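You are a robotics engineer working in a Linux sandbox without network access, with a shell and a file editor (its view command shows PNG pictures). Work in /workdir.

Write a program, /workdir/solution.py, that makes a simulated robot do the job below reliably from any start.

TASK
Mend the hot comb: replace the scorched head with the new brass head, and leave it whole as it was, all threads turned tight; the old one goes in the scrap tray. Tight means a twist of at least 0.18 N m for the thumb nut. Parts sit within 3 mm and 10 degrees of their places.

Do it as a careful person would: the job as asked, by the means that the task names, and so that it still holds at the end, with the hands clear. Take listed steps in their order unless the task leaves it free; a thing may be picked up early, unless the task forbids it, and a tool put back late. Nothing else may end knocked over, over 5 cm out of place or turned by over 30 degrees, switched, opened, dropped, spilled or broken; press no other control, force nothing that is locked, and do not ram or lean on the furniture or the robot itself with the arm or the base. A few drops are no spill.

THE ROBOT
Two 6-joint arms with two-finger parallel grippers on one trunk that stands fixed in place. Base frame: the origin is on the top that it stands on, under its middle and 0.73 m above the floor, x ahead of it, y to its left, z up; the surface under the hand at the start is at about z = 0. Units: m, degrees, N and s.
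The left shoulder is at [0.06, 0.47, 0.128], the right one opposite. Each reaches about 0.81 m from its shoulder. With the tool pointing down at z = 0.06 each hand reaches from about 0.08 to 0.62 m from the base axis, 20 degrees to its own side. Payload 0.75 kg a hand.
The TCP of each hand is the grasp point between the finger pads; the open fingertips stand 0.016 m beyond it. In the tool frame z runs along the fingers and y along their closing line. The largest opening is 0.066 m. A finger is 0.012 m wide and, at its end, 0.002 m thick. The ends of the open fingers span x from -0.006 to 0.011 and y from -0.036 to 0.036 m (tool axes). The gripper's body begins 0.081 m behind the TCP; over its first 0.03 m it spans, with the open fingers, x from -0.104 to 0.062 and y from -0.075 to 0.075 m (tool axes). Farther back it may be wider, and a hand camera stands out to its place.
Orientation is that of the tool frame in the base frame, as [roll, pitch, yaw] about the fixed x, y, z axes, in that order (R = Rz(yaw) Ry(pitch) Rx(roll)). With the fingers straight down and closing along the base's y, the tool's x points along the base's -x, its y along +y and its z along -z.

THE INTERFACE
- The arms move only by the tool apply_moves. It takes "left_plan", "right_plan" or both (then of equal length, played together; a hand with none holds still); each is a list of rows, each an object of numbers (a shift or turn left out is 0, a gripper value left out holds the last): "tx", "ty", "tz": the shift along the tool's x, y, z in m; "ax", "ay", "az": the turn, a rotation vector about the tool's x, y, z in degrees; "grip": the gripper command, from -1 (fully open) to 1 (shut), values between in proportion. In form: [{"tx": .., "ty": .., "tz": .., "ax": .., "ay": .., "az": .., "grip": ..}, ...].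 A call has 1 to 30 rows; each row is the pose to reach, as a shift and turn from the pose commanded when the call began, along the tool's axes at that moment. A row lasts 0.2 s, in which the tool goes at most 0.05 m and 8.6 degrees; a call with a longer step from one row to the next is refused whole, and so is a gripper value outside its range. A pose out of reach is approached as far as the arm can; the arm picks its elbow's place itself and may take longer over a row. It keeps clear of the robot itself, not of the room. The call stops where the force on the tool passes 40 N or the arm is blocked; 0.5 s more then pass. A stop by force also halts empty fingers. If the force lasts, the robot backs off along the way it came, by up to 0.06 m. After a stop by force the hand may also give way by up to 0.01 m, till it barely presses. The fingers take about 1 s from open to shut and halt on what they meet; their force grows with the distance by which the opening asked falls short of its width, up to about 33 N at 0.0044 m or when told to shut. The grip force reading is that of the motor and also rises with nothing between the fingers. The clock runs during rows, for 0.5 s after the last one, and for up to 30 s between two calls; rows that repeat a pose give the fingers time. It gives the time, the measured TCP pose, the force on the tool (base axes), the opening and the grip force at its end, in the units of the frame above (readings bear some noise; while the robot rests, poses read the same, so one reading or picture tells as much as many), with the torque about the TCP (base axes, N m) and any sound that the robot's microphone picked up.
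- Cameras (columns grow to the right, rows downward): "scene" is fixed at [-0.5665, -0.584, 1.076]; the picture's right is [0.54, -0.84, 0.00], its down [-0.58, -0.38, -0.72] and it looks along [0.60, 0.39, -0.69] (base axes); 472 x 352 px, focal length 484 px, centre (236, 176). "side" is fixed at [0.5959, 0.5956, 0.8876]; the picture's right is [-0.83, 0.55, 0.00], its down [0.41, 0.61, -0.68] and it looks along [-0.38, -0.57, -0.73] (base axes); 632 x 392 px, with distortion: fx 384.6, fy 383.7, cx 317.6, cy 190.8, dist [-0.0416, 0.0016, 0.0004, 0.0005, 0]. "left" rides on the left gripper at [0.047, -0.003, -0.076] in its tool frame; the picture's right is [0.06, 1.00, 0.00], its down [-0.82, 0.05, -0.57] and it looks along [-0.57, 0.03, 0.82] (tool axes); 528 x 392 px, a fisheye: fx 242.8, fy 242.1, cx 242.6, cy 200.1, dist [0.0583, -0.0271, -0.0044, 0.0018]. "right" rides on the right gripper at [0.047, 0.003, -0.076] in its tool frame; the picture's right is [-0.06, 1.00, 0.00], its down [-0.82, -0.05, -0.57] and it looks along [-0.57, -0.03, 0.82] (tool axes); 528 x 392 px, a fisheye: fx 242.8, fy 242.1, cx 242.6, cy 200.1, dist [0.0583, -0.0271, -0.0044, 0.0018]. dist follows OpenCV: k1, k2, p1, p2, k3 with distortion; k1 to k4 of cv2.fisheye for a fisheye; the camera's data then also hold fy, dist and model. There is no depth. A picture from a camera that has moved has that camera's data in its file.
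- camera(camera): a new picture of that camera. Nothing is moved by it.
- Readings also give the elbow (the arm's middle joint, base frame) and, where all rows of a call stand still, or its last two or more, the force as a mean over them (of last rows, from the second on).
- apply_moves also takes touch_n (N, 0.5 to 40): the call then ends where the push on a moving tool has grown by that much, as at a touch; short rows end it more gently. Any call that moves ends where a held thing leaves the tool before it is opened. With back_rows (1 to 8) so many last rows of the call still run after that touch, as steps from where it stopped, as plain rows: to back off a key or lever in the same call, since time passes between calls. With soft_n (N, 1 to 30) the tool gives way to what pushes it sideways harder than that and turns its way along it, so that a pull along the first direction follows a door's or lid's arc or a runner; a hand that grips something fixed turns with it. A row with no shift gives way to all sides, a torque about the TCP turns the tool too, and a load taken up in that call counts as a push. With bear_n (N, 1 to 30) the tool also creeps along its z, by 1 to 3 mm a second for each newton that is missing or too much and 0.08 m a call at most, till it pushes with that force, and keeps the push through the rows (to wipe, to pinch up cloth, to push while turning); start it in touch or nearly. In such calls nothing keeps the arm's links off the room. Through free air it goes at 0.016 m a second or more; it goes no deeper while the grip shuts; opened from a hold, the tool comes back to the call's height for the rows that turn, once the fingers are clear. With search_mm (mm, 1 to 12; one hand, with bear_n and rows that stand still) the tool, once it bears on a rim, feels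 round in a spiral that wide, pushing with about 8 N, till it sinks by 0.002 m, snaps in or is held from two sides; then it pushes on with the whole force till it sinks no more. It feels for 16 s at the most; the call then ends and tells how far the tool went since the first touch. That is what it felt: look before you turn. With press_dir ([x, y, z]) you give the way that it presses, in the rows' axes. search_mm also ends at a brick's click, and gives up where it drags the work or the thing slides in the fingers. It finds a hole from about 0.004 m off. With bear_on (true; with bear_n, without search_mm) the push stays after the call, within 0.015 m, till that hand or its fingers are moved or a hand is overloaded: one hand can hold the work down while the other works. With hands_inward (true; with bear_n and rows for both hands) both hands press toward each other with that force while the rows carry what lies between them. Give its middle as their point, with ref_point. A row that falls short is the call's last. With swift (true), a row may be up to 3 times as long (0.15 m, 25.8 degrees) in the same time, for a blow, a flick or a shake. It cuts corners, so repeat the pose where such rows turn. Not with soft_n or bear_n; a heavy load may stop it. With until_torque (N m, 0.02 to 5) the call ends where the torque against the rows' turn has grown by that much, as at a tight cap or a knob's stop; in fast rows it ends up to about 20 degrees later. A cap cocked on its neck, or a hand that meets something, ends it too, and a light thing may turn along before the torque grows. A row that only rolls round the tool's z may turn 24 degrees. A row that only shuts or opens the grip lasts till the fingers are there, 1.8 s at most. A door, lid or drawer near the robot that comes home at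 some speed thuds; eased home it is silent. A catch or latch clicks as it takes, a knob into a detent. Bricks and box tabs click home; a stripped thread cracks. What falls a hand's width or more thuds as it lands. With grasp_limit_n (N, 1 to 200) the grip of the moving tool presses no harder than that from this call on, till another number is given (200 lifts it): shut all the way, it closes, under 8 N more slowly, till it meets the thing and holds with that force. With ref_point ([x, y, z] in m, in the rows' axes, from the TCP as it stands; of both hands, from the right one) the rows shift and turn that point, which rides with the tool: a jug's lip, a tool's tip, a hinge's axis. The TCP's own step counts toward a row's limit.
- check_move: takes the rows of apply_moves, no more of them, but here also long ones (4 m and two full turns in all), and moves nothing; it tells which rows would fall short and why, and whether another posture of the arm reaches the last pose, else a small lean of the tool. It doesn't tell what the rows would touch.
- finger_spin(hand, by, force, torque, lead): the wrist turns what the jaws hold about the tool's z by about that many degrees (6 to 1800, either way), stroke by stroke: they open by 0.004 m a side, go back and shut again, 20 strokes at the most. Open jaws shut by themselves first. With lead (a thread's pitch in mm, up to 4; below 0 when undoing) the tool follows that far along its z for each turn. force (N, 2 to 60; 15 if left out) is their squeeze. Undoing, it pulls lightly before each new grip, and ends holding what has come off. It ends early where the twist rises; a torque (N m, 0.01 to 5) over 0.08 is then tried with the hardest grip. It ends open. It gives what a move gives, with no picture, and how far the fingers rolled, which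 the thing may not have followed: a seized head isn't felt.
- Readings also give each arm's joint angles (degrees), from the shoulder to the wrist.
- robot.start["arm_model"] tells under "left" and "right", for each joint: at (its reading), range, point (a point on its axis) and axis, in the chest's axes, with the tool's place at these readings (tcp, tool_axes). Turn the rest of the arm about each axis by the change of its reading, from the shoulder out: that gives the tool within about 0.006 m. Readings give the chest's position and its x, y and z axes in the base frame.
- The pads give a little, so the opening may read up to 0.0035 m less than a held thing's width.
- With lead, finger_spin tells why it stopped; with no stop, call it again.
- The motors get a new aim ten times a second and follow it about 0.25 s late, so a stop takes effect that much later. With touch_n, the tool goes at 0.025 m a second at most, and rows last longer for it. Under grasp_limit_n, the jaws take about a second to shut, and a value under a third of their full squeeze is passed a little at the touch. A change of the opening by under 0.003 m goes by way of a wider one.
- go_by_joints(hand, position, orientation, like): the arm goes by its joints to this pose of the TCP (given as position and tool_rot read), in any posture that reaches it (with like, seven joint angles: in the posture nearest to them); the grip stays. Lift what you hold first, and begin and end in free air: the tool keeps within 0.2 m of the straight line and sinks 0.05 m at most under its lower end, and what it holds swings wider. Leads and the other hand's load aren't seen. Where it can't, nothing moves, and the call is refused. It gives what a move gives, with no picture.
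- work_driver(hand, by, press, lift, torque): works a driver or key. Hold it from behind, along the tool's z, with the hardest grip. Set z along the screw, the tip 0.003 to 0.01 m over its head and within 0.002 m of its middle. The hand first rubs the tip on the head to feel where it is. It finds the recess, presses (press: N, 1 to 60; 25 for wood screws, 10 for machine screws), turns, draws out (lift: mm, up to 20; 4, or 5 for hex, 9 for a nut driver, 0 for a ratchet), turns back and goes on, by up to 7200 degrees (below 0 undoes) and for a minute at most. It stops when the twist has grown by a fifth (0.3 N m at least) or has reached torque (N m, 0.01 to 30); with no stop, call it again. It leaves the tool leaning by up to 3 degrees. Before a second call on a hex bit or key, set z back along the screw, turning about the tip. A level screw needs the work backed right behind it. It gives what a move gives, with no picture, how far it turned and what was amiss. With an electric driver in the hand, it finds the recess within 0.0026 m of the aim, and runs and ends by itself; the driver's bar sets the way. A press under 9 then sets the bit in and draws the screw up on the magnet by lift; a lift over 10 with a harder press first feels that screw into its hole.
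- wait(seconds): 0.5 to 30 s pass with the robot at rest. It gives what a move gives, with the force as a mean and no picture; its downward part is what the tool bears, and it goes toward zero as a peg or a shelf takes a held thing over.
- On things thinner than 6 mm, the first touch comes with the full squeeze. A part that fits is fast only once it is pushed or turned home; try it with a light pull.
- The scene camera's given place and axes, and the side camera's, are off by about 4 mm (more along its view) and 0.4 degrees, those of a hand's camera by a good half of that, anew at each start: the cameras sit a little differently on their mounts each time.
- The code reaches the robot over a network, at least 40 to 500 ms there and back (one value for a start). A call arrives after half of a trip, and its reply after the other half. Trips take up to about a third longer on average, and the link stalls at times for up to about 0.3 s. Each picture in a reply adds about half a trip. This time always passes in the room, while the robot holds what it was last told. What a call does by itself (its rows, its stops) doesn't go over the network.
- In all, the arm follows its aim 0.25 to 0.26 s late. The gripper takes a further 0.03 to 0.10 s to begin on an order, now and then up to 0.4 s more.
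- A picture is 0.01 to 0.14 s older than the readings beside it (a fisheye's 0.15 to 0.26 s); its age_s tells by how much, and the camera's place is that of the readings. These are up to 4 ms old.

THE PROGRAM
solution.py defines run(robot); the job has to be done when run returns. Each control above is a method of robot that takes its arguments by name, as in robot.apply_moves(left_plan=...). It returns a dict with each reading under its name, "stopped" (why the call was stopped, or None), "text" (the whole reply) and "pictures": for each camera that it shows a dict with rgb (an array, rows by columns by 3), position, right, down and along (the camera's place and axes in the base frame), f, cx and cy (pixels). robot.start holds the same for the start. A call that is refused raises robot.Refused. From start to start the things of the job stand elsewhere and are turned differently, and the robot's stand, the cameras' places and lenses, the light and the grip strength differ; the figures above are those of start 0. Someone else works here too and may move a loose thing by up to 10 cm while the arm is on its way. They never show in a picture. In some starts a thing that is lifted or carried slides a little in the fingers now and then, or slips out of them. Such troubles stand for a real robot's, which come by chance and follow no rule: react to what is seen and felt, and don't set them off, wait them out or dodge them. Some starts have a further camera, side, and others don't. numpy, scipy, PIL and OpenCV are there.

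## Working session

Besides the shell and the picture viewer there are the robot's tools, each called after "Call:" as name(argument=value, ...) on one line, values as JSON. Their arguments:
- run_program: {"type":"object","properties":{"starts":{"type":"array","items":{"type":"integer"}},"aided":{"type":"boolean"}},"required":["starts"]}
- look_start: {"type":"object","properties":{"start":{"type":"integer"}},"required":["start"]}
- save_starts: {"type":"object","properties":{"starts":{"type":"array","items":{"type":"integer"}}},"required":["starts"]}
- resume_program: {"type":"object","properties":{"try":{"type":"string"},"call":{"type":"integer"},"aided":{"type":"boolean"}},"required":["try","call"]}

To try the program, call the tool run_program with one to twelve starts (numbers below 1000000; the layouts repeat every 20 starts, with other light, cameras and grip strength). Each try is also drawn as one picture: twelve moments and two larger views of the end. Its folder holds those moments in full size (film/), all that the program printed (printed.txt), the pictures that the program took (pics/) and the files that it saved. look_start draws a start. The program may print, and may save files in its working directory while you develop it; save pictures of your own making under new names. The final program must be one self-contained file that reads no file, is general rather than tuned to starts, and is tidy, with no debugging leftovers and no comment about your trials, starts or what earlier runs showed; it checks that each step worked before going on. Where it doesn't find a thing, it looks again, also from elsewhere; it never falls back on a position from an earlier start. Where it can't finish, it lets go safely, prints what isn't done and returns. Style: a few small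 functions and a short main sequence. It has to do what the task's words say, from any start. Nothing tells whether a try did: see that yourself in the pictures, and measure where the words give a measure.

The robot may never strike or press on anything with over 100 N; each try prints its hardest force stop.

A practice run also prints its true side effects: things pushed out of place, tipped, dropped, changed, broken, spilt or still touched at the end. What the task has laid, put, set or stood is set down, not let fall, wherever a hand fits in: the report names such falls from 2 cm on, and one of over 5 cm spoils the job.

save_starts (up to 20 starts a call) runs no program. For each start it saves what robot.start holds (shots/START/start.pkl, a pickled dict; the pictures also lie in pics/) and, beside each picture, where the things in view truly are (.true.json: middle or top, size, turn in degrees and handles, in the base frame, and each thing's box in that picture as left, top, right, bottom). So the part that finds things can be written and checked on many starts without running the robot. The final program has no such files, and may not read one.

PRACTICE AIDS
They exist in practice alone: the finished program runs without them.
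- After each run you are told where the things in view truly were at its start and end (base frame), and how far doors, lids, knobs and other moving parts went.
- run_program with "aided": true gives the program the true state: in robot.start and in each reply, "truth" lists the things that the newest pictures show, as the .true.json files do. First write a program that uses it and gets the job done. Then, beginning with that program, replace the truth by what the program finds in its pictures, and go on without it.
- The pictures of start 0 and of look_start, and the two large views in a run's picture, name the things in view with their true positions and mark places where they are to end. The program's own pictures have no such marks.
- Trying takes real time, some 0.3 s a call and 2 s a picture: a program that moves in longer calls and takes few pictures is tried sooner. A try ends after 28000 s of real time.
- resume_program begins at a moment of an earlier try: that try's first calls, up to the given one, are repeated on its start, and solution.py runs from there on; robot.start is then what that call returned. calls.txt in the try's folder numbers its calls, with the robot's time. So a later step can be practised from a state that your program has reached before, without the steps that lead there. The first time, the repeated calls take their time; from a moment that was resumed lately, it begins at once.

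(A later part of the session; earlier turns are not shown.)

View /workdir/tmp/scenes.png

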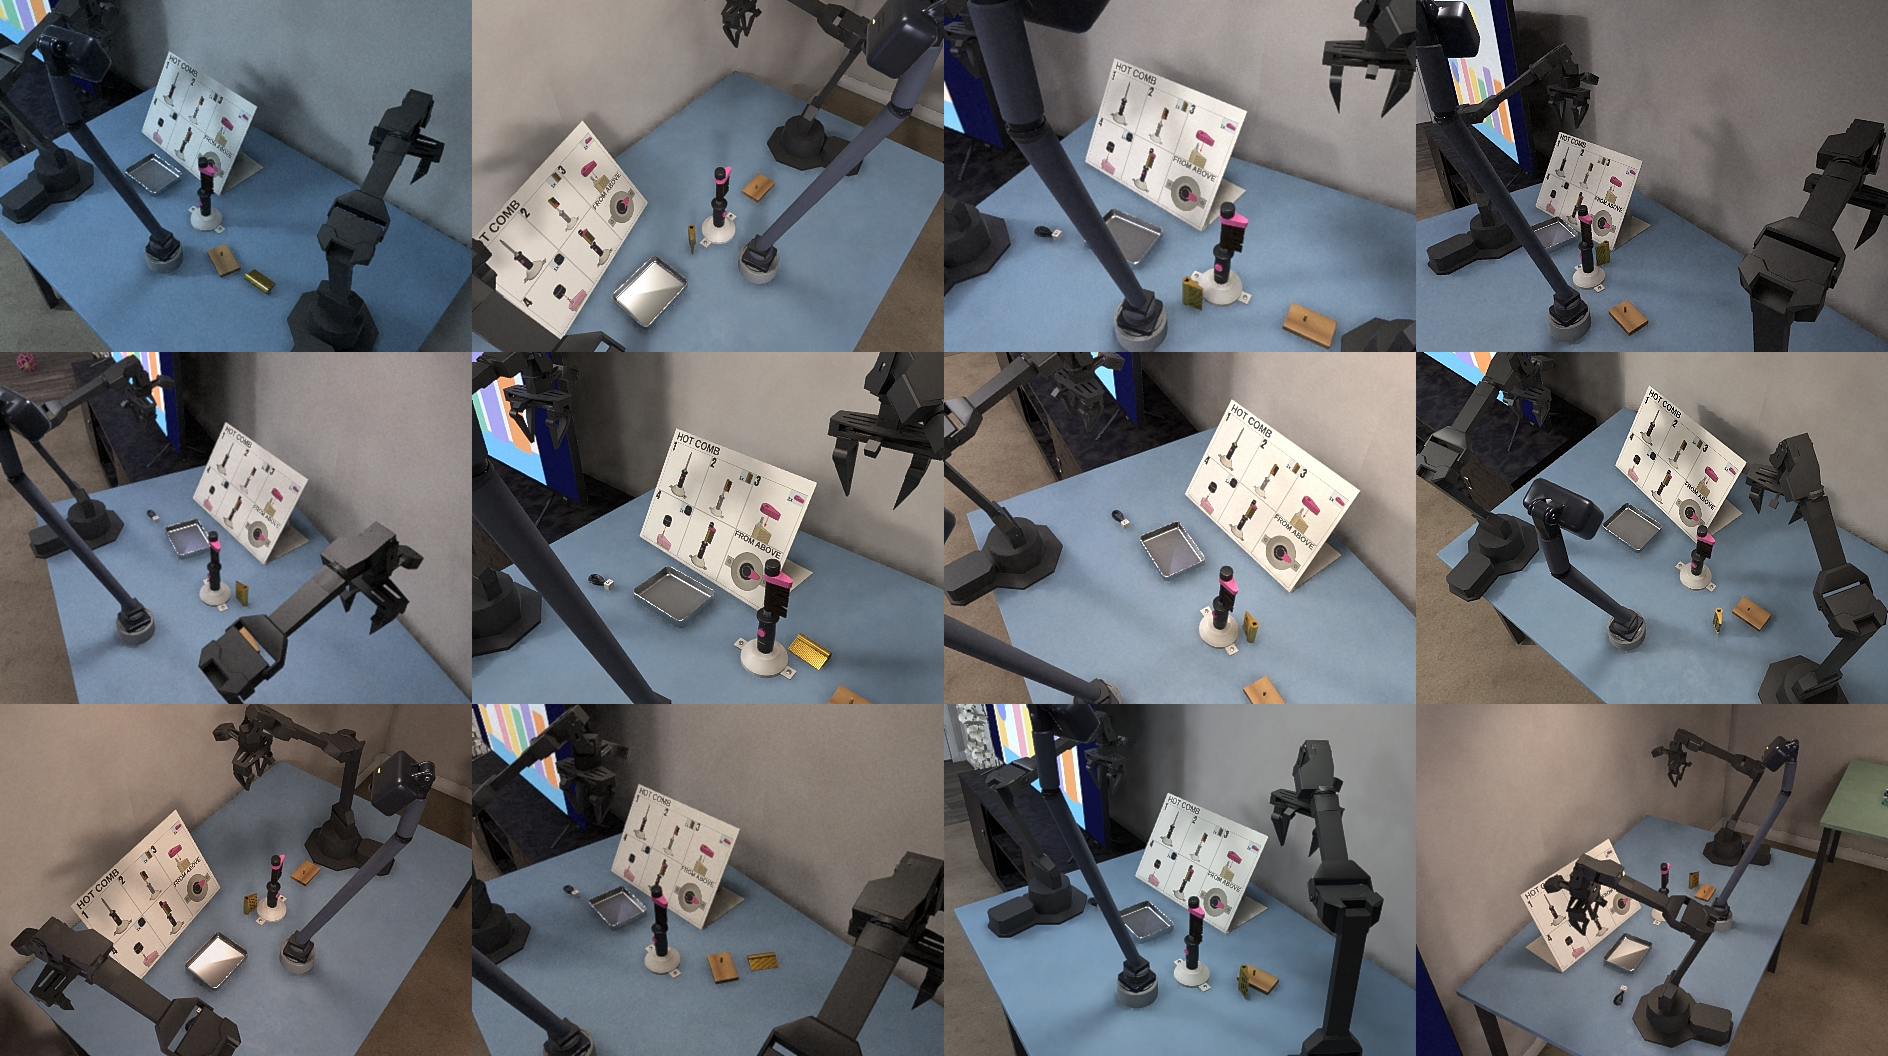

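```bash
cd /workdir; python3 -c "
from PIL import Image
im=Image.open('shots/5/pics/000_scene.png').crop((150,60,420,352)).resize((1080,1168),Image.LANCZOS); im.save('tmp/a.png')
W=Image.new('RGB',(472*4,352*2))
for i in range(8):
    W.paste(Image.open(f'/workdir/shots/{i+12}/pics/000_scene.png'),((i%4)*472,(i//4)*352))
W.save('/workdir/tmp/scenes.png')
"
```

```text
(no output)
```

View /workdir/tmp/a.png

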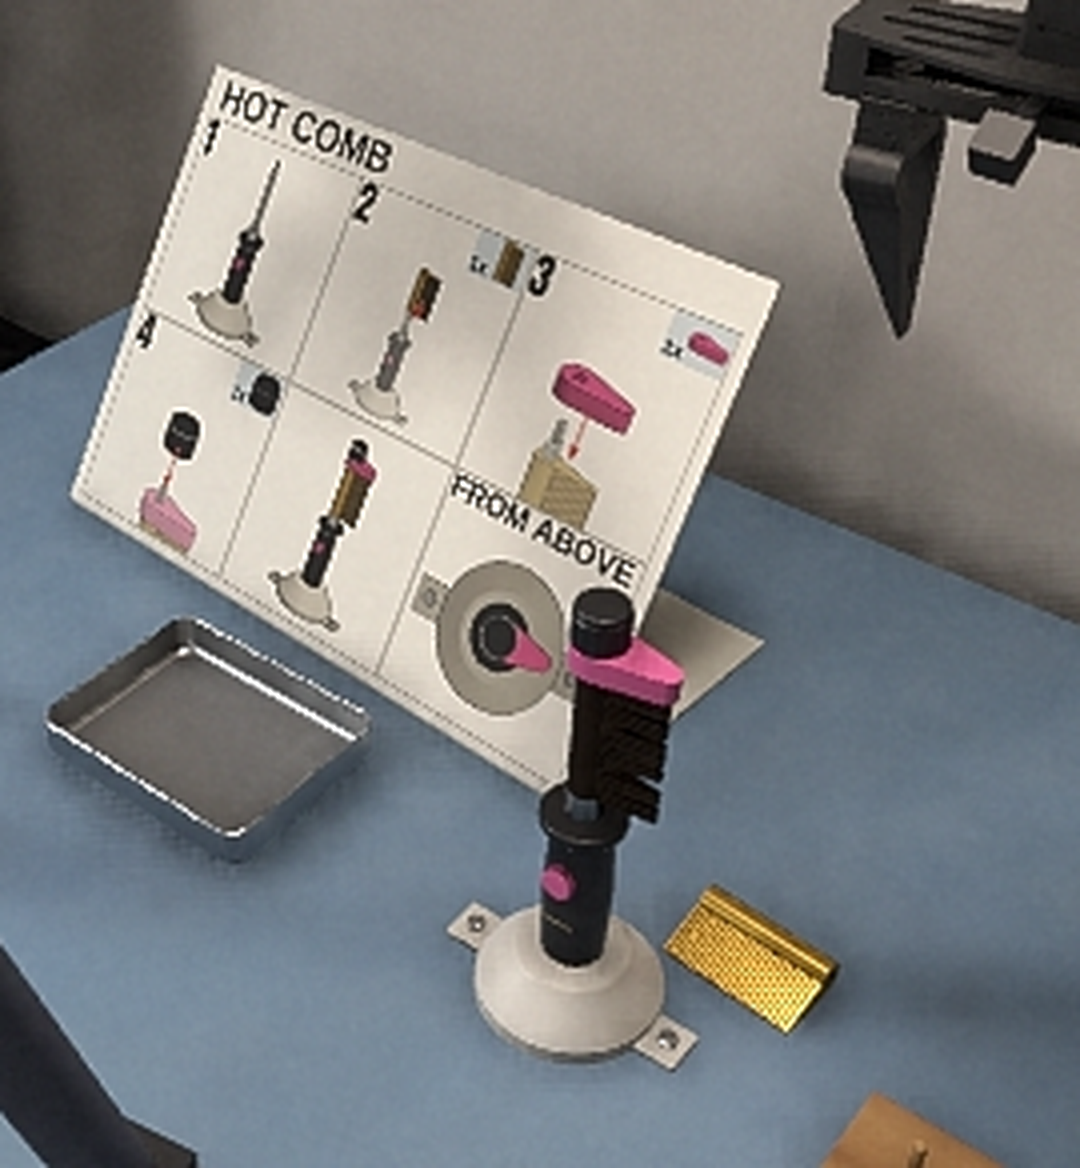

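View /workdir/tmp/scenes.png

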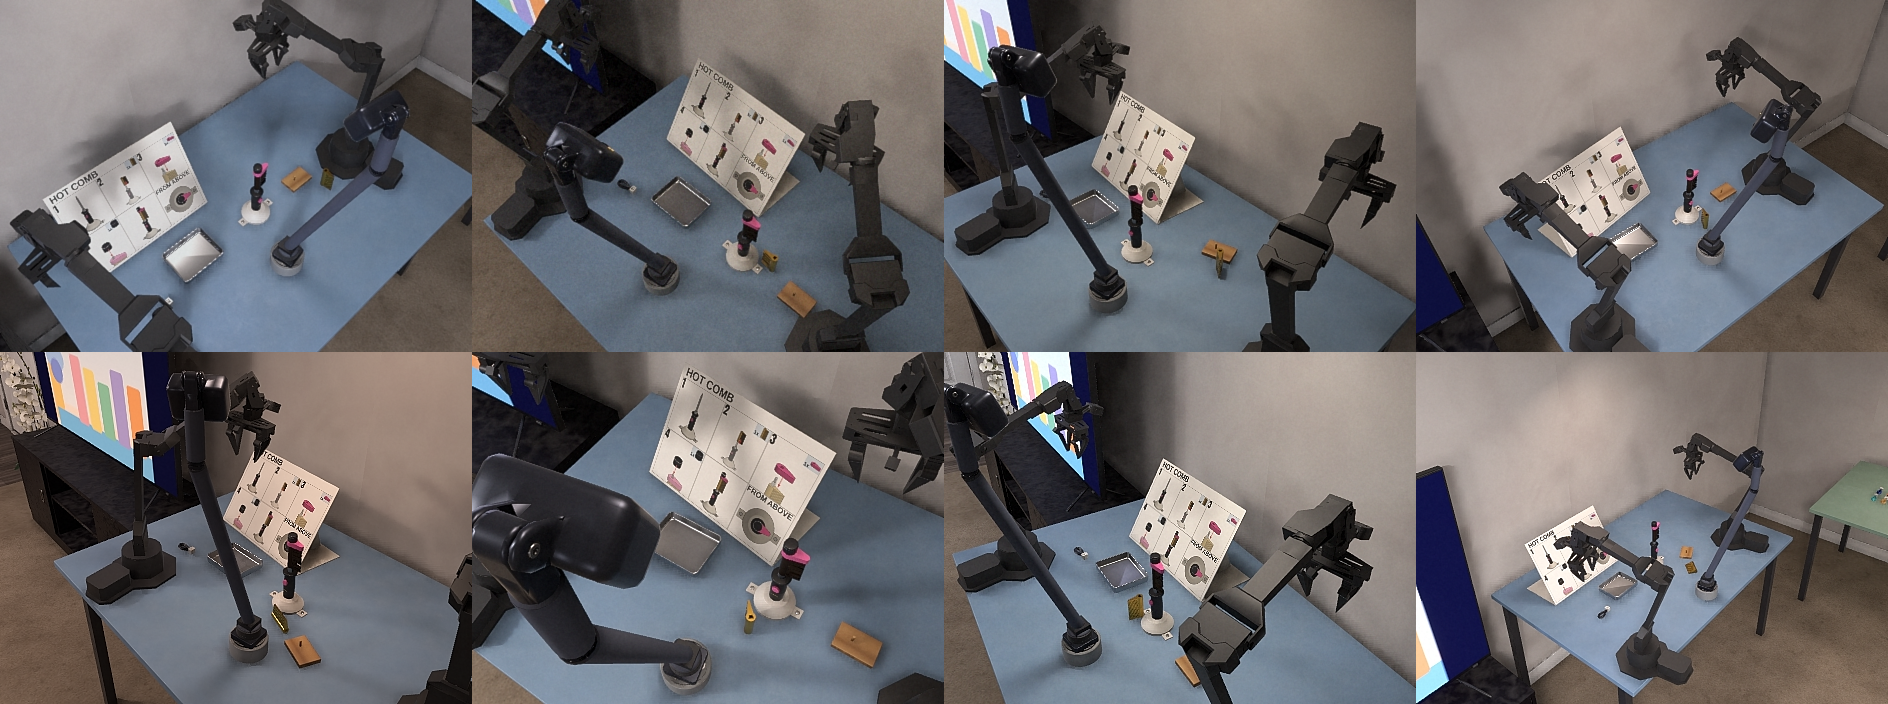

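```bash
cd /workdir; cat > solution.py <<'E'
import numpy as np, pickle, os
from scipy.spatial.transform import Rotation as Rot

def pose(r, h):
    T = np.eye(4)
    T[:3, :3] = Rot.from_euler('xyz', r[h + '_tool_rot'], degrees=True).as_matrix()
    T[:3, 3] = r[h + '_position']
    return T

class Arm:
    def __init__(s, robot, h):
        s.robot, s.h, s.r = robot, h, robot.start
    @property
    def T(s): return pose(s.r, s.h)
    def go(s, p, R, step=0.04, **kw):
        T = s.T
        d = T[:3, :3].T @ (np.asarray(p) - T[:3, 3])
        a = Rot.from_matrix(T[:3, :3].T @ R).as_rotvec(degrees=True)
        n = int(max(1, np.ceil(np.linalg.norm(d) / step), np.ceil(np.linalg.norm(a) / 8)))
        rows = [dict(zip(('tx','ty','tz','ax','ay','az'), map(float, np.r_[d, a] * (i + 1) / n))) for i in range(n)]
        s.r = s.robot.apply_moves(**{s.h + '_plan': rows}, **kw)
        T = s.T
        print('go', np.round(p, 4), 'err mm', np.round((T[:3, 3] - p) * 1e3, 1), 'deg', np.round(Rot.from_matrix(T[:3, :3] @ R.T).as_rotvec(degrees=True), 1), s.r['stopped'], s.r[s.h + '_joint angles'], s.r[s.h+'_force'], list(s.r['pictures']))

def aim(az, tilt=0):
    """tool down, camera looks toward azimuth az; tilt leans the fingers toward az"""
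    R0 = np.diag([-1., 1, -1])
    return Rot.from_euler('ZY', [az, -tilt], degrees=True).as_matrix() @ R0

def run(robot):
    print(os.getcwd(), os.listdir('.'), [m for m in dir(robot) if not m.startswith('__')])
    tr = {t['name']: t for t in robot.start['truth']}
    print(tr)
    c = np.array(tr['thumb nut']['centre'])
    A = Arm(robot, 'right')
    log = []
    def snap():
        r = robot.camera(camera='right')
        log.append(r)
    def at(p, az, tilt=0):
        A.go(p, aim(az, tilt)); A.go(p, aim(az, tilt)); snap()
    u = lambda az: np.array([np.cos(np.radians(az)), np.sin(np.radians(az)), 0])
    at(c + [0, 0, 0.10] - 0.1*u(60), 60)
    print(A.r['text'])
    print(log[-1]['text'], log[-1].keys())
    at(c + [0, 0, 0.06], 60)
    at(c + [0, 0, 0.03], 60)
    at(c + [0, 0, 0.04], 0)
    at(c + [0, 0, 0.04] - 0.08*u(30), 30, 20)
    at(c + [0, 0, -0.03] - 0.06*u(30), 30, 40)
    at(c + [0, 0, -0.09] - 0.06*u(40), 40, 45)
    at(c + [0, 0, 0.04] - 0.08*u(60), 60, 10)
    b = np.array(tr['brass head']['centre'])
    at(np.r_[b[:2], 0.28], 60)
    at(np.r_[b[:2], 0.10], 60)
    at(np.r_[b[:2], 0.10], 0)
    pickle.dump(log, open('log.pkl', 'wb'))
E
```

```text
(no output)
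```

Call:
run_program(starts=[7], aided=true)

```text
start 7: the program ran to its end; ended at 41 s after 33 calls; force stops 0; side effects: none; picture: runs/002_start7/film.png
truly, at the start (base frame, m): brass head middle [0.132, -0.204, 0.036], turned -149.0 degrees; heat guard middle [0.244, -0.098, 0.213], turned -100.0 degrees; thumb nut middle [0.246, -0.085, 0.229], turned -100.0 degrees; scorched head middle [0.244, -0.098, 0.171], turned -100.0 degrees; scrap top [0.301, 0.159, 0.004], turned -100.0 degrees; black hair swatch middle [0.262, 0.339, 0.009], turned 176.0 degrees; peg block middle [0.212, -0.272, 0.017], turned -100.0 degrees; scrap tray middle [0.301, 0.159, 0.013], turned -100.0 degrees
truly, at the end (base frame, m): brass head middle [0.132, -0.204, 0.036], turned -149.0 degrees; heat guard middle [0.244, -0.098, 0.213], turned -100.0 degrees; thumb nut middle [0.246, -0.085, 0.229], turned -100.0 degrees; scorched head middle [0.244, -0.098, 0.171], turned -100.0 degrees; scrap top [0.301, 0.159, 0.004], turned -100.0 degrees; peg block middle [0.212, -0.272, 0.017], turned -100.0 degrees; black hair swatch middle [0.262, 0.339, 0.009], turned 176.0 degrees; scrap tray middle [0.301, 0.159, 0.013], turned -100.0 degrees
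.259] err mm [ 1.3  3.8 -7.1] deg [-1.   0.8  0.1] None [64.1, 16.1, 0.0, 63.9, 0.3, 101.3, 4.1] [4.6, 10.5, 4.1] []
go [ 0.246 -0.085  0.259] err mm [ 0.4 -0.4 -0.4] deg [-0.1  0.2 -0. ] None [64.1, 14.6, 0.0, 64.9, 0.1, 100.8, 4.1] [4.4, 11.6, 4.7] []
go [ 0.246 -0.085  0.269] err mm [-0.7 -2.   0.1] deg [ 0.1 -0.3  0.3] None [64.3, 14.3, 0.0, 63.1, -0.2, 102.4, 64.0] [-0.6, -2.3, -4.1] []
go [ 0.246 -0.085  0.269] err mm [-1.3 -1.1  7.4] deg [ 0.7 -0.4 -0.1] None [64.3, 14.4, 0.0, 61.7, 0.0, 103.1, 64.4] [-1.6, -4.4, -1.8] []
go [ 0.1767 -0.125   0.269 ] err mm [ 0.2  1.4 -3.8] deg [-0.3  0.4 -0.5] None [79.4, -7.4, 0.0, 93.6, -15.0, 81.4, 50.6] [1.3, 6.6, 3.6] []
go [ 0.1767 -0.125   0.269 ] err mm [ 0.8  0.8 -3. ] deg [-0.4 -0.   0.2] None [79.5, -7.7, 0.0, 93.7, -15.3, 81.3, 49.8] [0.4, 4.0, -2.1] []
go [ 0.194 -0.115  0.199] err mm [ 0.8 -1.3  3.2] deg [ 0.3  0.1 -0.3] None [85.3, -11.1, 0.0, 116.3, -39.4, 56.3, 72.8] [1.0, 7.6, 0.1] []
go [ 0.194 -0.115  0.199] err mm [ 1.1 -0.6  2.5] deg [ 0.6 -0.4  0.1] None [85.4, -11.1, 0.0, 116.7, -40.1, 55.7, 73.1] [1.5, 4.9, 0.9] []
go [ 0.2    -0.1236  0.139 ] err mm [-2.1  3.   2.6] deg [ 0.1 -0.2  0.5] None [83.3, -11.2, 0.0, 131.5, -54.3, 36.4, 81.3] [-1.6, 2.1, 1.7] []
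go [ 0.2    -0.1236  0.139 ] err mm [-0.2 -0.3 -0.5] deg [ 0.1 -0.2  0.1] None [83.0, -11.2, 0.0, 132.2, -55.1, 36.1, 82.3] [-1.3, 3.1, 1.7] []
go [ 0.206  -0.1543  0.269 ] err mm [-0.3 -3.3 -2.1] deg [ 0.   0.2 -0.2] None [65.4, -9.0, 0.0, 93.2, -0.8, 85.9, 5.6] [-2.9, -5.0, -3.3] []
go [ 0.206  -0.1543  0.269 ] err mm [ 0.6 -0.8 -0.2] deg [-0.   0.1 -0.2] None [65.5, -8.4, 0.0, 92.3, -0.9, 86.3, 5.7] [-2.4, -4.8, -3.6] []
go [ 0.132 -0.204  0.28 ] err mm [ 1.8  4.  -2.1] deg [ 0.1 -0.5  0.4] None [75.0, -14.5, 0.0, 96.1, -0.4, 98.2, 14.5] [1.6, 5.5, 3.2] []
go [ 0.132 -0.204  0.28 ] err mm [-1.8  0.2 -0.7] deg [-0.5  0.4  0.2] None [75.0, -14.8, 0.0, 96.1, 0.3, 99.3, 14.8] [0.5, 4.4, 1.0] []
go [ 0.132 -0.204  0.1  ] err mm [ 1.2 -0.5  6.8] deg [ 0.6  0.1 -0.1] None [74.4, -10.9, 0.0, 126.0, 0.3, 64.3, 14.4] [0.2, 0.1, 2.9] []
go [ 0.132 -0.204  0.1  ] err mm [2.  0.6 0.6] deg [ 0.3 -0.1 -0.5] None [74.5, -10.0, 0.0, 126.4, 0.1, 63.3, 14.9] [-0.1, 0.1, 3.4] []
go [ 0.132 -0.204  0.1  ] err mm [-1.4  0.3 -2.2] deg [-0.3 -0.1  0.8] None [75.3, -9.5, 0.0, 126.5, -0.1, 63.3, 74.5] [-0.2, -0.1, 0.2] []
go [ 0.132 -0.204  0.1  ] err mm [-1.4  0.2 -2.2] deg [-0.3 -0.1 -0.1] None [75.3, -9.5, 0.0, 126.5, -0.1, 63.3, 75.3] [-0.5, -0.5, -0.3] []
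```

```bash
cd /workdir; ls -R runs/002_start7 | head -70; head -c 5000 runs/002_start7/printed.txt; cat runs/002_start7/calls.txt | head -5 | cut -c1-300
```

```text
runs/002_start7:
calls.txt
film
film.png
log.pkl
pics
printed.txt
solution.py

runs/002_start7/film:
00_0s.png
01_6s.png
02_6s.png
03_13s.png
04_18s.png
05_24s.png
06_24s.png
07_29s.png
08_35s.png
09_40s.png
10_40s.png
11_41s.png

runs/002_start7/pics:
000_left.json
000_left.png
000_right.json
000_right.png
000_scene.json
000_scene.png
000_side.json
000_side.png
003_right.json
003_right.png
007_right.json
007_right.png
010_right.json
010_right.png
014_right.json
014_right.png
018_right.json
018_right.png
021_right.json
021_right.png
025_right.json
025_right.png
029_right.json
029_right.png
032_right.json
032_right.png
036_right.json
036_right.png
040_right.json
040_right.png
/workdir/runs/002_start7 ['.link', 'solution.py', 'printed.txt', 'pics'] ['Refused', '_answer', '_n', 'start']
{'brass head': {'name': 'brass head', 'centre': [0.132, -0.204, 0.036], 'size': [0.045, 0.018, 0.072], 'yaw': -149.0, 'tilt': 0, 'foot_top_z': [0.0, 0.072]}, 'heat guard': {'name': 'heat guard', 'centre': [0.244, -0.098, 0.213], 'size': [0.052, 0.027, 0.012], 'yaw': -100.0, 'tilt': 0, 'foot_top_z': [0.207, 0.219]}, 'thumb nut': {'name': 'thumb nut', 'centre': [0.246, -0.085, 0.229], 'size': [0.027, 0.027, 0.02], 'yaw': -100.0, 'tilt': 0, 'foot_top_z': [0.219, 0.239]}, 'scorched head': {'name': 'scorched head', 'centre': [0.244, -0.098, 0.171], 'size': [0.045, 0.018, 0.072], 'yaw': -100.0, 'tilt': 0, 'foot_top_z': [0.135, 0.207]}, 'scrap': {'name': 'scrap', 'top': [0.301, 0.159, 0.004], 'size': [0.144, 0.114], 'yaw': -100.0}, 'black hair swatch': {'name': 'black hair swatch', 'centre': [0.262, 0.339, 0.009], 'size': [0.028, 0.07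, 0.018], 'yaw': 176.0, 'tilt': 0, 'foot_top_z': [0.0, 0.018]}, 'peg block': {'name': 'peg block', 'centre': [0.212, -0.272, 0.017], 'size': [0.09, 0.06, 0.034], 'yaw': -100.0, 'tilt': 0, 'foot_top_z': [0.0, 0.034]}, 'scrap tray': {'name': 'scrap tray', 'centre': [0.301, 0.159, 0.013], 'size': [0.15, 0.12, 0.025], 'yaw': -100.0, 'tilt': 0, 'foot_top_z': [0.0, 0.025]}}
go [ 0.196  -0.1716  0.329 ] err mm [-0.2  0.2 -0.4] deg [-0.4 -0.1 -0.6] None [65.7, -2.6, 0.0, 73.6, -0.2, 109.4, 6.2] [1.3, 3.3, 5.2] []
go [ 0.196  -0.1716  0.329 ] err mm [ 0.2  1.2 -2.3] deg [-0.3 -0.1  0.4] None [65.7, -2.6, 0.0, 74.0, -0.2, 108.9, 5.2] [2.1, 5.5, 5.4] []
time: 3.5
left_position: [0.3005, 0.4705, 0.3251]
left_tool_rot: [-179.9, -0.7, 180.0]
left_force: [0.4, -0.6, 0.6]
left_moment: [0.06, 0.01, 0.03]
left_grip_width: 0.0661
left_gripper_force: 0.0
left_joint angles: [-0.2, -19.1, 0.0, 90.9, 0.1, 109.0, -0.2]
left_elbow: [0.018, 0.4701, 0.4311]
right_position: [0.1962, -0.1704, 0.3267]
right_tool_rot: [-179.8, -0.2, -119.6]
right_force: [2.1, 5.5, 5.4]
right_moment: [-0.18, 0.04, -0.05]
right_grip_width: 0.0661
right_gripper_force: 0.1
right_joint angles: [65.7, -2.6, 0.0, 74.0, -0.2, 108.9, 5.2]
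right_elbow: [0.079, -0.428, 0.43]
right joints allow a turn about the tool's z of: [170.0, -180.0]
chest position: [-0.0, -0.0001, 0.1282]
chest axes: [[1.0, 0.0, 0.0], [0.0, 1.0, 0.0], [0.0, 0.0, 1.0]]
taken dict_keys(['stopped', 'text', 'taken', 'truth', 'pictures'])
go [ 0.246 -0.085  0.289] err mm [-2.1 -3.2  2.2] deg [ 0.2 -0.1  0. ] None [64.3, 15.3, 0.0, 57.4, 0.0, 107.2, 4.2] [-4.2, -8.6, -4.9] []
go [ 0.246 -0.085  0.289] err mm [0.6 1.5 1.5] deg [ 0.4 -0.2  0.1] None [64.2, 16.4, 0.0, 56.0, 0.0, 107.3, 4.1] [-4.2, -9.1, -5.9] []
go [ 0.246 -0.085  0.259] err mm [ 1.3  3.8 -7.1] deg [-1.   0.8  0.1] None [64.1, 16.1, 0.0, 63.9, 0.3, 101.3, 4.1] [4.6, 10.5, 4.1] []
go [ 0.246 -0.085  0.259] err mm [ 0.4 -0.4 -0.4] deg [-0.1  0.2 -0. ] None [64.1, 14.6, 0.0, 64.9, 0.1, 100.8, 4.1] [4.4, 11.6, 4.7] []
go [ 0.246 -0.085  0.269] err mm [-0.7 -2.   0.1] deg [ 0.1 -0.3  0.3] None [64.3, 14.3, 0.0, 63.1, -0.2, 102.4, 64.0] [-0.6, -2.3, -4.1] []
go [ 0.246 -0.085  0.269] err mm [-1.3 -1.1  7.4] deg [ 0.7 -0.4 -0.1] None [64.3, 14.4, 0.0, 61.7, 0.0, 103.1, 64.4] [-1.6, -4.4, -1.8] []
go [ 0.1767 -0.125   0.269 ] err mm [ 0.2  1.4 -3.8] deg [-0.3  0.4 -0.5] None [79.4, -7.4, 0.0, 93.6, -15.0, 81.4, 50.6] [1.3, 6.6, 3.6] []
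go [ 0.1767 -0.125   0.269 ] err mm [ 0.8  0.8 -3. ] deg [-0.4 -0.   0.2] None [79.5, -7.7, 0.0, 93.7, -15.3, 81.3, 49.8] [0.4, 4.0, -2.1] []
go [ 0.194 -0.115  0.199] err mm [ 0.8 -1.3  3.2] deg [ 0.3  0.1 -0.3] None [85.3, -11.1, 0.0, 116.3, -39.4, 56.3, 72.8] [1.0, 7.6, 0.1] []
go [ 0.194 -0.115  0.199] err mm [ 1.1 -0.6  2.5] deg [ 0.6 -0.4  0.1] None [85.4, -11.1, 0.0, 116.7, -40.1, 55.7, 73.1] [1.5, 4.9, 0.9] []
go [ 0.2    -0.1236  0.139 ] err mm [-2.1  3.   2.6] deg [ 0.1 -0.2  0.5] None [83.3, -11.2, 0.0, 131.5, -54.3, 36.4, 81.3] [-1.6, 2.1, 1.7] []
go [ 0.2    -0.1236  0.139 ] err mm [-0.2 -0.3 -0.5] deg [ 0.1 -0.2  0.1] None [83.0, -11.2, 0.0, 132.2, -55.1, 36.1, 82.3] [-1.3, 3.1, 1.7] []
go [ 0.206  -0.1543  0.269 ] err mm [-0.3 -3.3 -2.1] deg [ 0.   0.2 -0.2] None [65.4, -9.0, 0.0, 93.2, -0.8, 85.9, 5.6] [-2.9, -5.0, -3.3] []
go [ 0.206  -0.1543  0.269 ] err mm [ 0.6 -0.8 -0.2] deg [-0.   0.1 -0.2] None [65.5, -8.4, 0.0, 92.3, -0.9, 86.3, 5.7] [-2.4, -4.8, -3.6] []
go [ 0.132 -0.204  0.28 ] err mm [ 1.8  4.  -2.1] deg [ 0.1 -0.5  0.4] None [75.0, -14.5, 0.0, 96.1, -0.4, 98.2, 14.5] [1.6, 5.5, 3.2] []
go [ 0.132 -0.204  0.28 ] err mm [-1.8  0.2 -0.7] deg [-0.5  0.4  0.2] None [75.0, -14.8, 0.0, 96.1, 0.3, 99.3, 14.8] [0.5, 4.4, 1.0] []
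go [ 0.132 -0.204  0.1  ] err mm [ 1.2 -0.5  6.8] deg [ 0.6  0.1 -0.1] None [74.4, -10.9, 0.0, 126.0, 0.3, 64.3, 14.4] [0.2, 0.1, 2.9] []
go [ 0.132 -0.204  0.1  ] err mm [2.  0.6 0.6] deg [ 0.3 -0.1 -0.5] None [74.5, -10.0, 0.0, 126.4, 0.1, 63.3, 14.9] [-0.1, 0.1, 3.4] []
go [ 0.132 -0.204  0.1  ] err mm [-1.4  0.3 -2.2] deg [-0.3 -0.1 2.4 s apply_moves
2 3.5 s apply_moves
3 3.9 s camera
4 5.8 s apply_moves
5 6.9 s apply_moves
```

```bash
cd /workdir; cat > tmp/mont.py <<'E'
import sys,glob
from PIL import Image, ImageDraw
def mont(files,out,cols=3,scale=1,crop=None):
    ims=[Image.open(f).convert('RGB') for f in files]
    if crop: ims=[i.crop(crop) for i in ims]
    ims=[i.resize((int(i.width*scale),int(i.height*scale)),Image.LANCZOS) for i in ims]
    w=max(i.width for i in ims);h=max(i.height for i in ims)
    W=Image.new('RGB',(w*cols,h*((len(ims)+cols-1)//cols)))
    for k,(i,f) in enumerate(zip(ims,files)):
        ImageDraw.Draw(i).text((3,3),f.split('/')[-1][:-4],fill=(255,255,0))
        W.paste(i,((k%cols)*w,(k//cols)*h))
    W.save(out)
if __name__=='__main__':
    import argparse
    a=argparse.ArgumentParser();a.add_argument('f',nargs='+');a.add_argument('-c',type=int,default=3);a.add_argument('-s',type=float,default=1);a.add_argument('-x',default=None);a.add_argument('-o',default='/workdir/tmp/a.png')
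    a=a.parse_args()
    mont(a.f,a.o,a.c,a.s,tuple(map(int,a.x.split(','))) if a.x else None)
E
python3 tmp/mont.py $(ls runs/002_start7/pics/0*_right.png | tail -11) -c 4 -s 0.9
```

```text
(no output)
```

View /workdir/tmp/a.png

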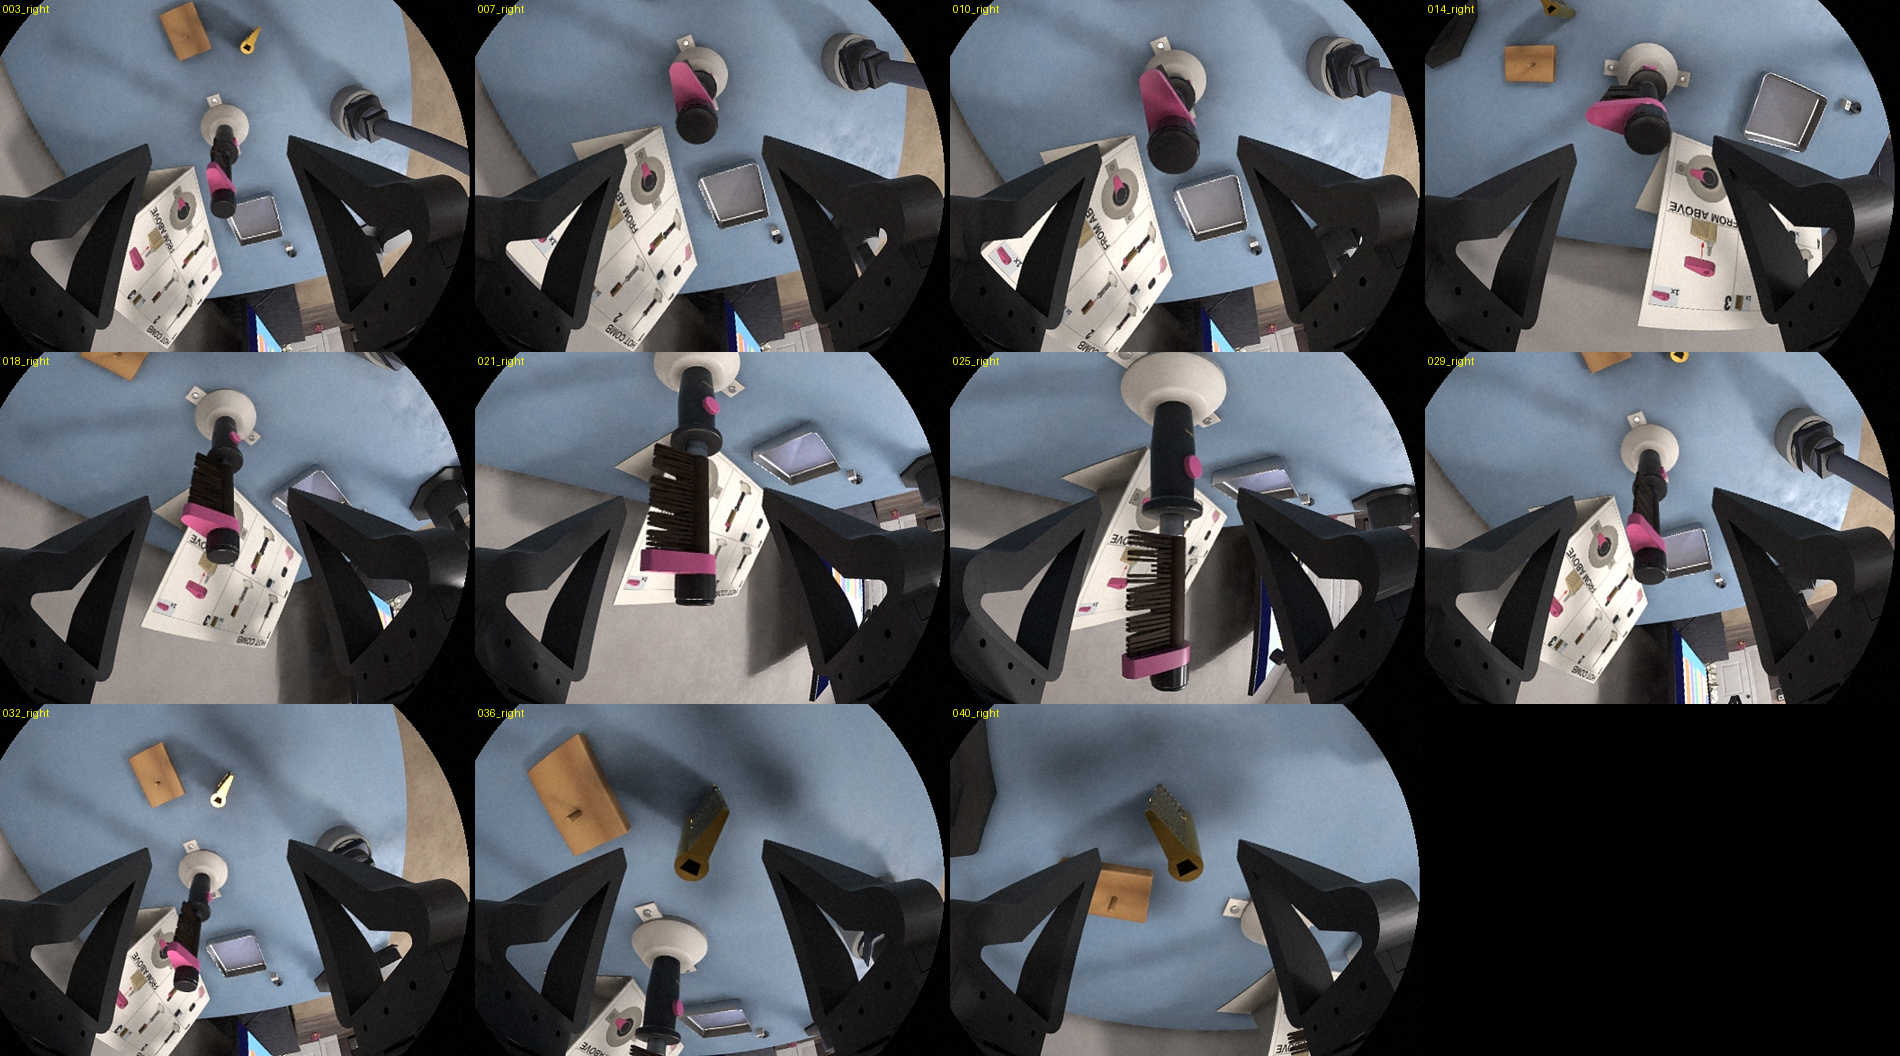

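```bash
cd /workdir; python3 - <<'E'
from PIL import Image
P='runs/002_start7/pics/'
W=Image.new('RGB',(1800,1150))
W.paste(Image.open(P+'025_right.png').crop((170,0,320,392)).resize((440,1150),Image.LANCZOS),(0,0))
W.paste(Image.open(P+'036_right.png').crop((200,80,300,210)).resize((600,780),Image.LANCZOS),(450,0))
W.paste(Image.open(P+'010_right.png').crop((190,30,310,200)).resize((600,850),Image.LANCZOS),(1100,0))
W.paste(Image.open(P+'036_right.png').crop((50,70,180,160)).resize((520,360),Image.LANCZOS),(450,790))
W.save('tmp/a.png')
E
```

```text
(no output)
```

View /workdir/tmp/a.png

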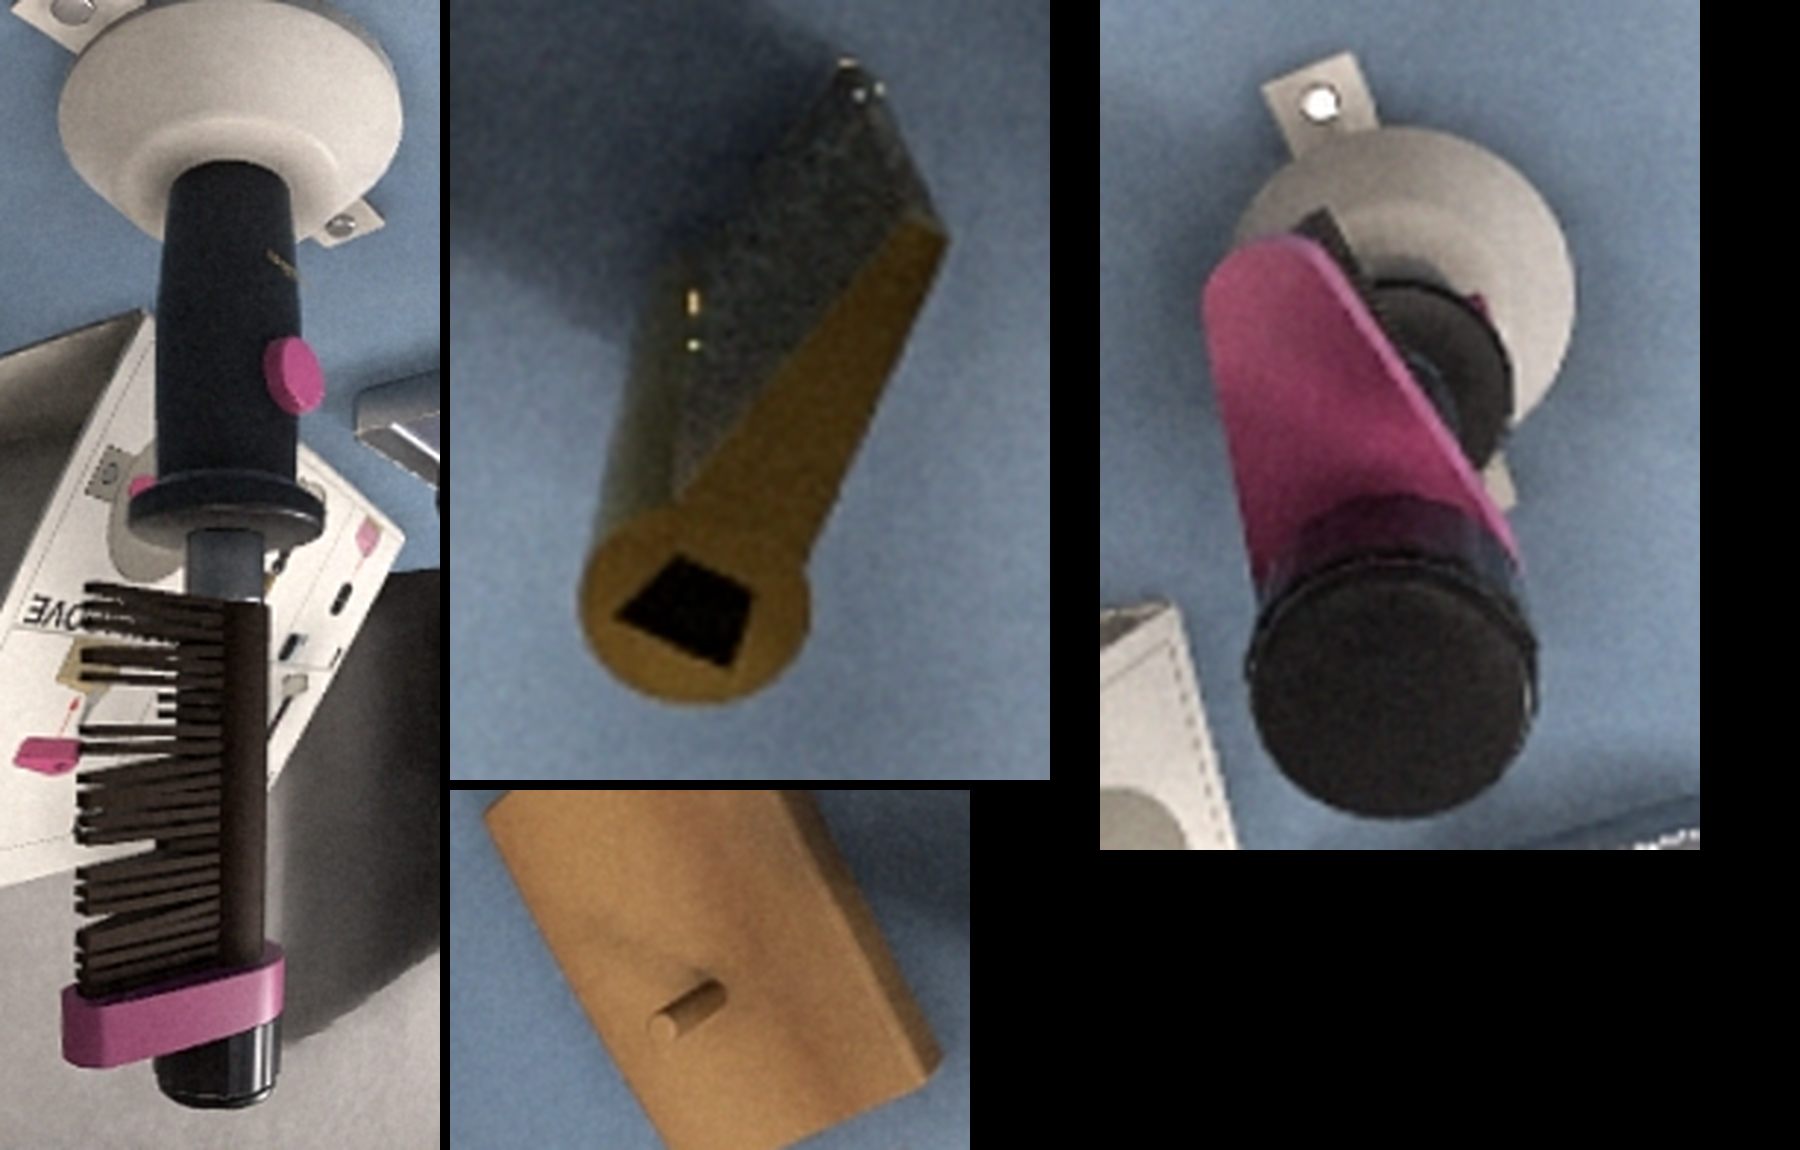

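```bash
cd /workdir; python3 - <<'E'
import pickle, numpy as np
from scipy.spatial.transform import Rotation as Rot
np.set_printoptions(precision=3,suppress=True,linewidth=200)
for s in range(20):
    d=pickle.load(open(f'shots/{s}/start.pkl','rb'))
    p=d['pictures']['right']
    R=Rot.from_euler('xyz',d['right_tool_rot'],degrees=True).as_matrix()
    sc=d['pictures']['scene']; sd=d['pictures'].get('side')
    print(s,R.T@(p['position']-d['right_position']),R.T@p['along'],p['rgb'].shape[:2],p['f'],p['cx'],p['cy'],p.get('model'),p['dist'][:2],'|',sc['position'],sc['f'],sc['rgb'].shape[:2],sc.get('model'),'|',sd['position'],sd['f'],sd['rgb'].shape[:2],sd.get('model'), d['right_position'])
E
python3 tmp/mont.py $(for i in 1 2 3 4 5 6 8 9 12 13 16 19; do echo shots/$i/pics/000_side.png; done) -c 4 -s 0.75
```

```text
0 [ 0.046  0.004 -0.076] [-0.574 -0.034  0.818] (392, 528) 242.8 242.6 200.1 fisheye [ 0.058 -0.027] | [-0.567 -0.584  1.076] 483.6 (352, 472) None | [0.596 0.596 0.888] 384.6 (392, 632) radial [0.3006, -0.4697, 0.3254]
1 [ 0.049  0.002 -0.076] [-0.573 -0.035  0.819] (392, 528) 242.8 242.6 200.1 fisheye [ 0.058 -0.027] | [-0.143  0.515  0.914] 404.3 (352, 472) None | [-0.485  0.93   1.437] 512.3 (392, 632) radial [0.3009, -0.4696, 0.3256]
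2 [ 0.045  0.002 -0.076] [-0.573 -0.034  0.819] (392, 528) 242.8 242.6 200.1 fisheye [ 0.058 -0.027] | [-0.399 -0.208  0.767] 430.7 (352, 472) None | [-0.473  1.716  1.384] 512.3 (392, 632) radial [0.2902, -0.3014, 0.3898]
3 [ 0.045  0.002 -0.076] [-0.573 -0.036  0.819] (392, 528) 242.8 242.6 200.1 fisheye [ 0.058 -0.027] | [-0.361 -0.561  0.736] 364.4 (352, 472) None | [-0.578 -0.78   1.542] 512.3 (392, 632) radial [0.3008, -0.4699, 0.325]
4 [ 0.045  0.003 -0.076] [-0.573 -0.034  0.818] (392, 528) 242.8 242.6 200.1 fisheye [ 0.058 -0.027] | [-0.246 -0.823  1.074] 483.6 (352, 472) None | [0.701 0.605 0.853] 379.3 (392, 632) radial [0.3007, -0.4693, 0.3254]
5 [ 0.045  0.003 -0.076] [-0.574 -0.033  0.818] (392, 528) 242.8 242.6 200.1 fisheye [ 0.058 -0.027] | [-0.333 -0.293  0.724] 461.5 (352, 472) None | [-0.615 -0.474  1.47 ] 512.3 (392, 632) radial [0.2865, -0.2079, 0.3884]
6 [ 0.047  0.004 -0.076] [-0.574 -0.034  0.818] (392, 528) 242.8 242.6 200.1 fisheye [ 0.058 -0.027] | [-0.104 -0.382  1.007] 483.6 (352, 472) None | [-0.442 -0.7    1.596] 512.3 (392, 632) radial [0.3007, -0.4701, 0.3251]
7 [ 0.047  0.002 -0.075] [-0.574 -0.033  0.818] (392, 528) 242.8 242.6 200.1 fisheye [ 0.058 -0.027] | [-0.43  -0.318  1.226] 483.6 (352, 472) None | [0.148 0.594 0.951] 460.6 (392, 632) radial [0.26, -0.2403, 0.3903]
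8 [ 0.048  0.002 -0.076] [-0.574 -0.034  0.818] (392, 528) 242.8 242.6 200.1 fisheye [ 0.058 -0.027] | [-0.189  0.722  1.213] 483.6 (352, 472) None | [-0.409 -0.784  0.89 ] 512.3 (392, 632) radial [0.2691, -0.2295, 0.3903]
9 [ 0.046  0.002 -0.076] [-0.575 -0.033  0.817] (392, 528) 242.8 242.6 200.1 fisheye [ 0.058 -0.027] | [-0.197 -0.539  0.835] 432.6 (352, 472) None | [-0.607 -0.987  1.276] 512.3 (392, 632) radial [0.301, -0.47, 0.3256]
10 [ 0.046  0.004 -0.076] [-0.574 -0.035  0.818] (392, 528) 242.8 242.6 200.1 fisheye [ 0.058 -0.027] | [-0.545 -0.668  0.871] 483.6 (352, 472) None | [-1.094 -1.223  1.319] 512.3 (392, 632) radial [0.2852, -0.2092, 0.3891]
11 [ 0.046  0.003 -0.076] [-0.575 -0.036  0.818] (392, 528) 242.8 242.6 200.1 fisheye [ 0.058 -0.027] | [-0.188  1.366  1.24 ] 483.6 (352, 472) None | [0.611 0.74  0.814] 392.4 (392, 632) radial [0.3008, -0.4698, 0.3253]
12 [ 0.048  0.003 -0.076] [-0.574 -0.036  0.818] (392, 528) 242.8 242.6 200.1 fisheye [ 0.058 -0.027] | [-0.294  0.625  1.304] 483.6 (352, 472) None | [-0.297 -0.357  1.026] 384.8 (392, 632) radial [0.2943, -0.2975, 0.3905]
13 [ 0.046  0.003 -0.076] [-0.574 -0.034  0.818] (392, 528) 242.8 242.6 200.1 fisheye [ 0.058 -0.027] | [-0.4   -0.393  1.25 ] 483.6 (352, 472) None | [0.586 0.542 0.921] 397.8 (392, 632) radial [0.285, -0.3069, 0.3901]
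14 [ 0.048  0.005 -0.076] [-0.575 -0.034  0.818] (392, 528) 242.8 242.6 200.1 fisheye [ 0.058 -0.027] | [-0.576 -0.679  1.001] 483.6 (352, 472) None | [-0.159  1.288  1.433] 512.3 (392, 632) radial [0.3007, -0.4698, 0.3255]
15 [ 0.048  0.002 -0.076] [-0.574 -0.035  0.818] (392, 528) 242.8 242.6 200.1 fisheye [ 0.058 -0.027] | [-0.551  0.894  1.421] 483.6 (352, 472) None | [-0.183  0.488  0.909] 468.4 (392, 632) radial [0.3003, -0.4701, 0.325]
16 [ 0.046  0.004 -0.076] [-0.574 -0.035  0.818] (392, 528) 242.8 242.6 200.1 fisheye [ 0.058 -0.027] | [-0.712 -0.542  0.913] 483.6 (352, 472) None | [-1.365 -0.933  1.394] 512.3 (392, 632) radial [0.301, -0.4694, 0.3255]
17 [ 0.046  0.003 -0.076] [-0.575 -0.035  0.817] (392, 528) 242.8 242.6 200.1 fisheye [ 0.058 -0.027] | [-0.24  -0.134  0.907] 442.6 (352, 472) None | [-0.679 -0.336  1.481] 512.3 (392, 632) radial [0.2742, -0.2225, 0.3898]
18 [ 0.046  0.003 -0.076] [-0.574 -0.033  0.818] (392, 528) 242.8 242.6 200.1 fisheye [ 0.058 -0.027] | [-0.397 -0.823  0.96 ] 483.6 (352, 472) None | [-0.298  1.126  1.38 ] 512.3 (392, 632) radial [0.301, -0.4691, 0.3255]
19 [ 0.048  0.004 -0.076] [-0.574 -0.034  0.818] (392, 528) 242.8 242.6 200.1 fisheye [ 0.058 -0.027] | [-0.605  1.599  1.439] 483.6 (352, 472) None | [-0.171 -0.614  0.767] 452.4 (392, 632) radial [0.3007, -0.4698, 0.3251]
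```

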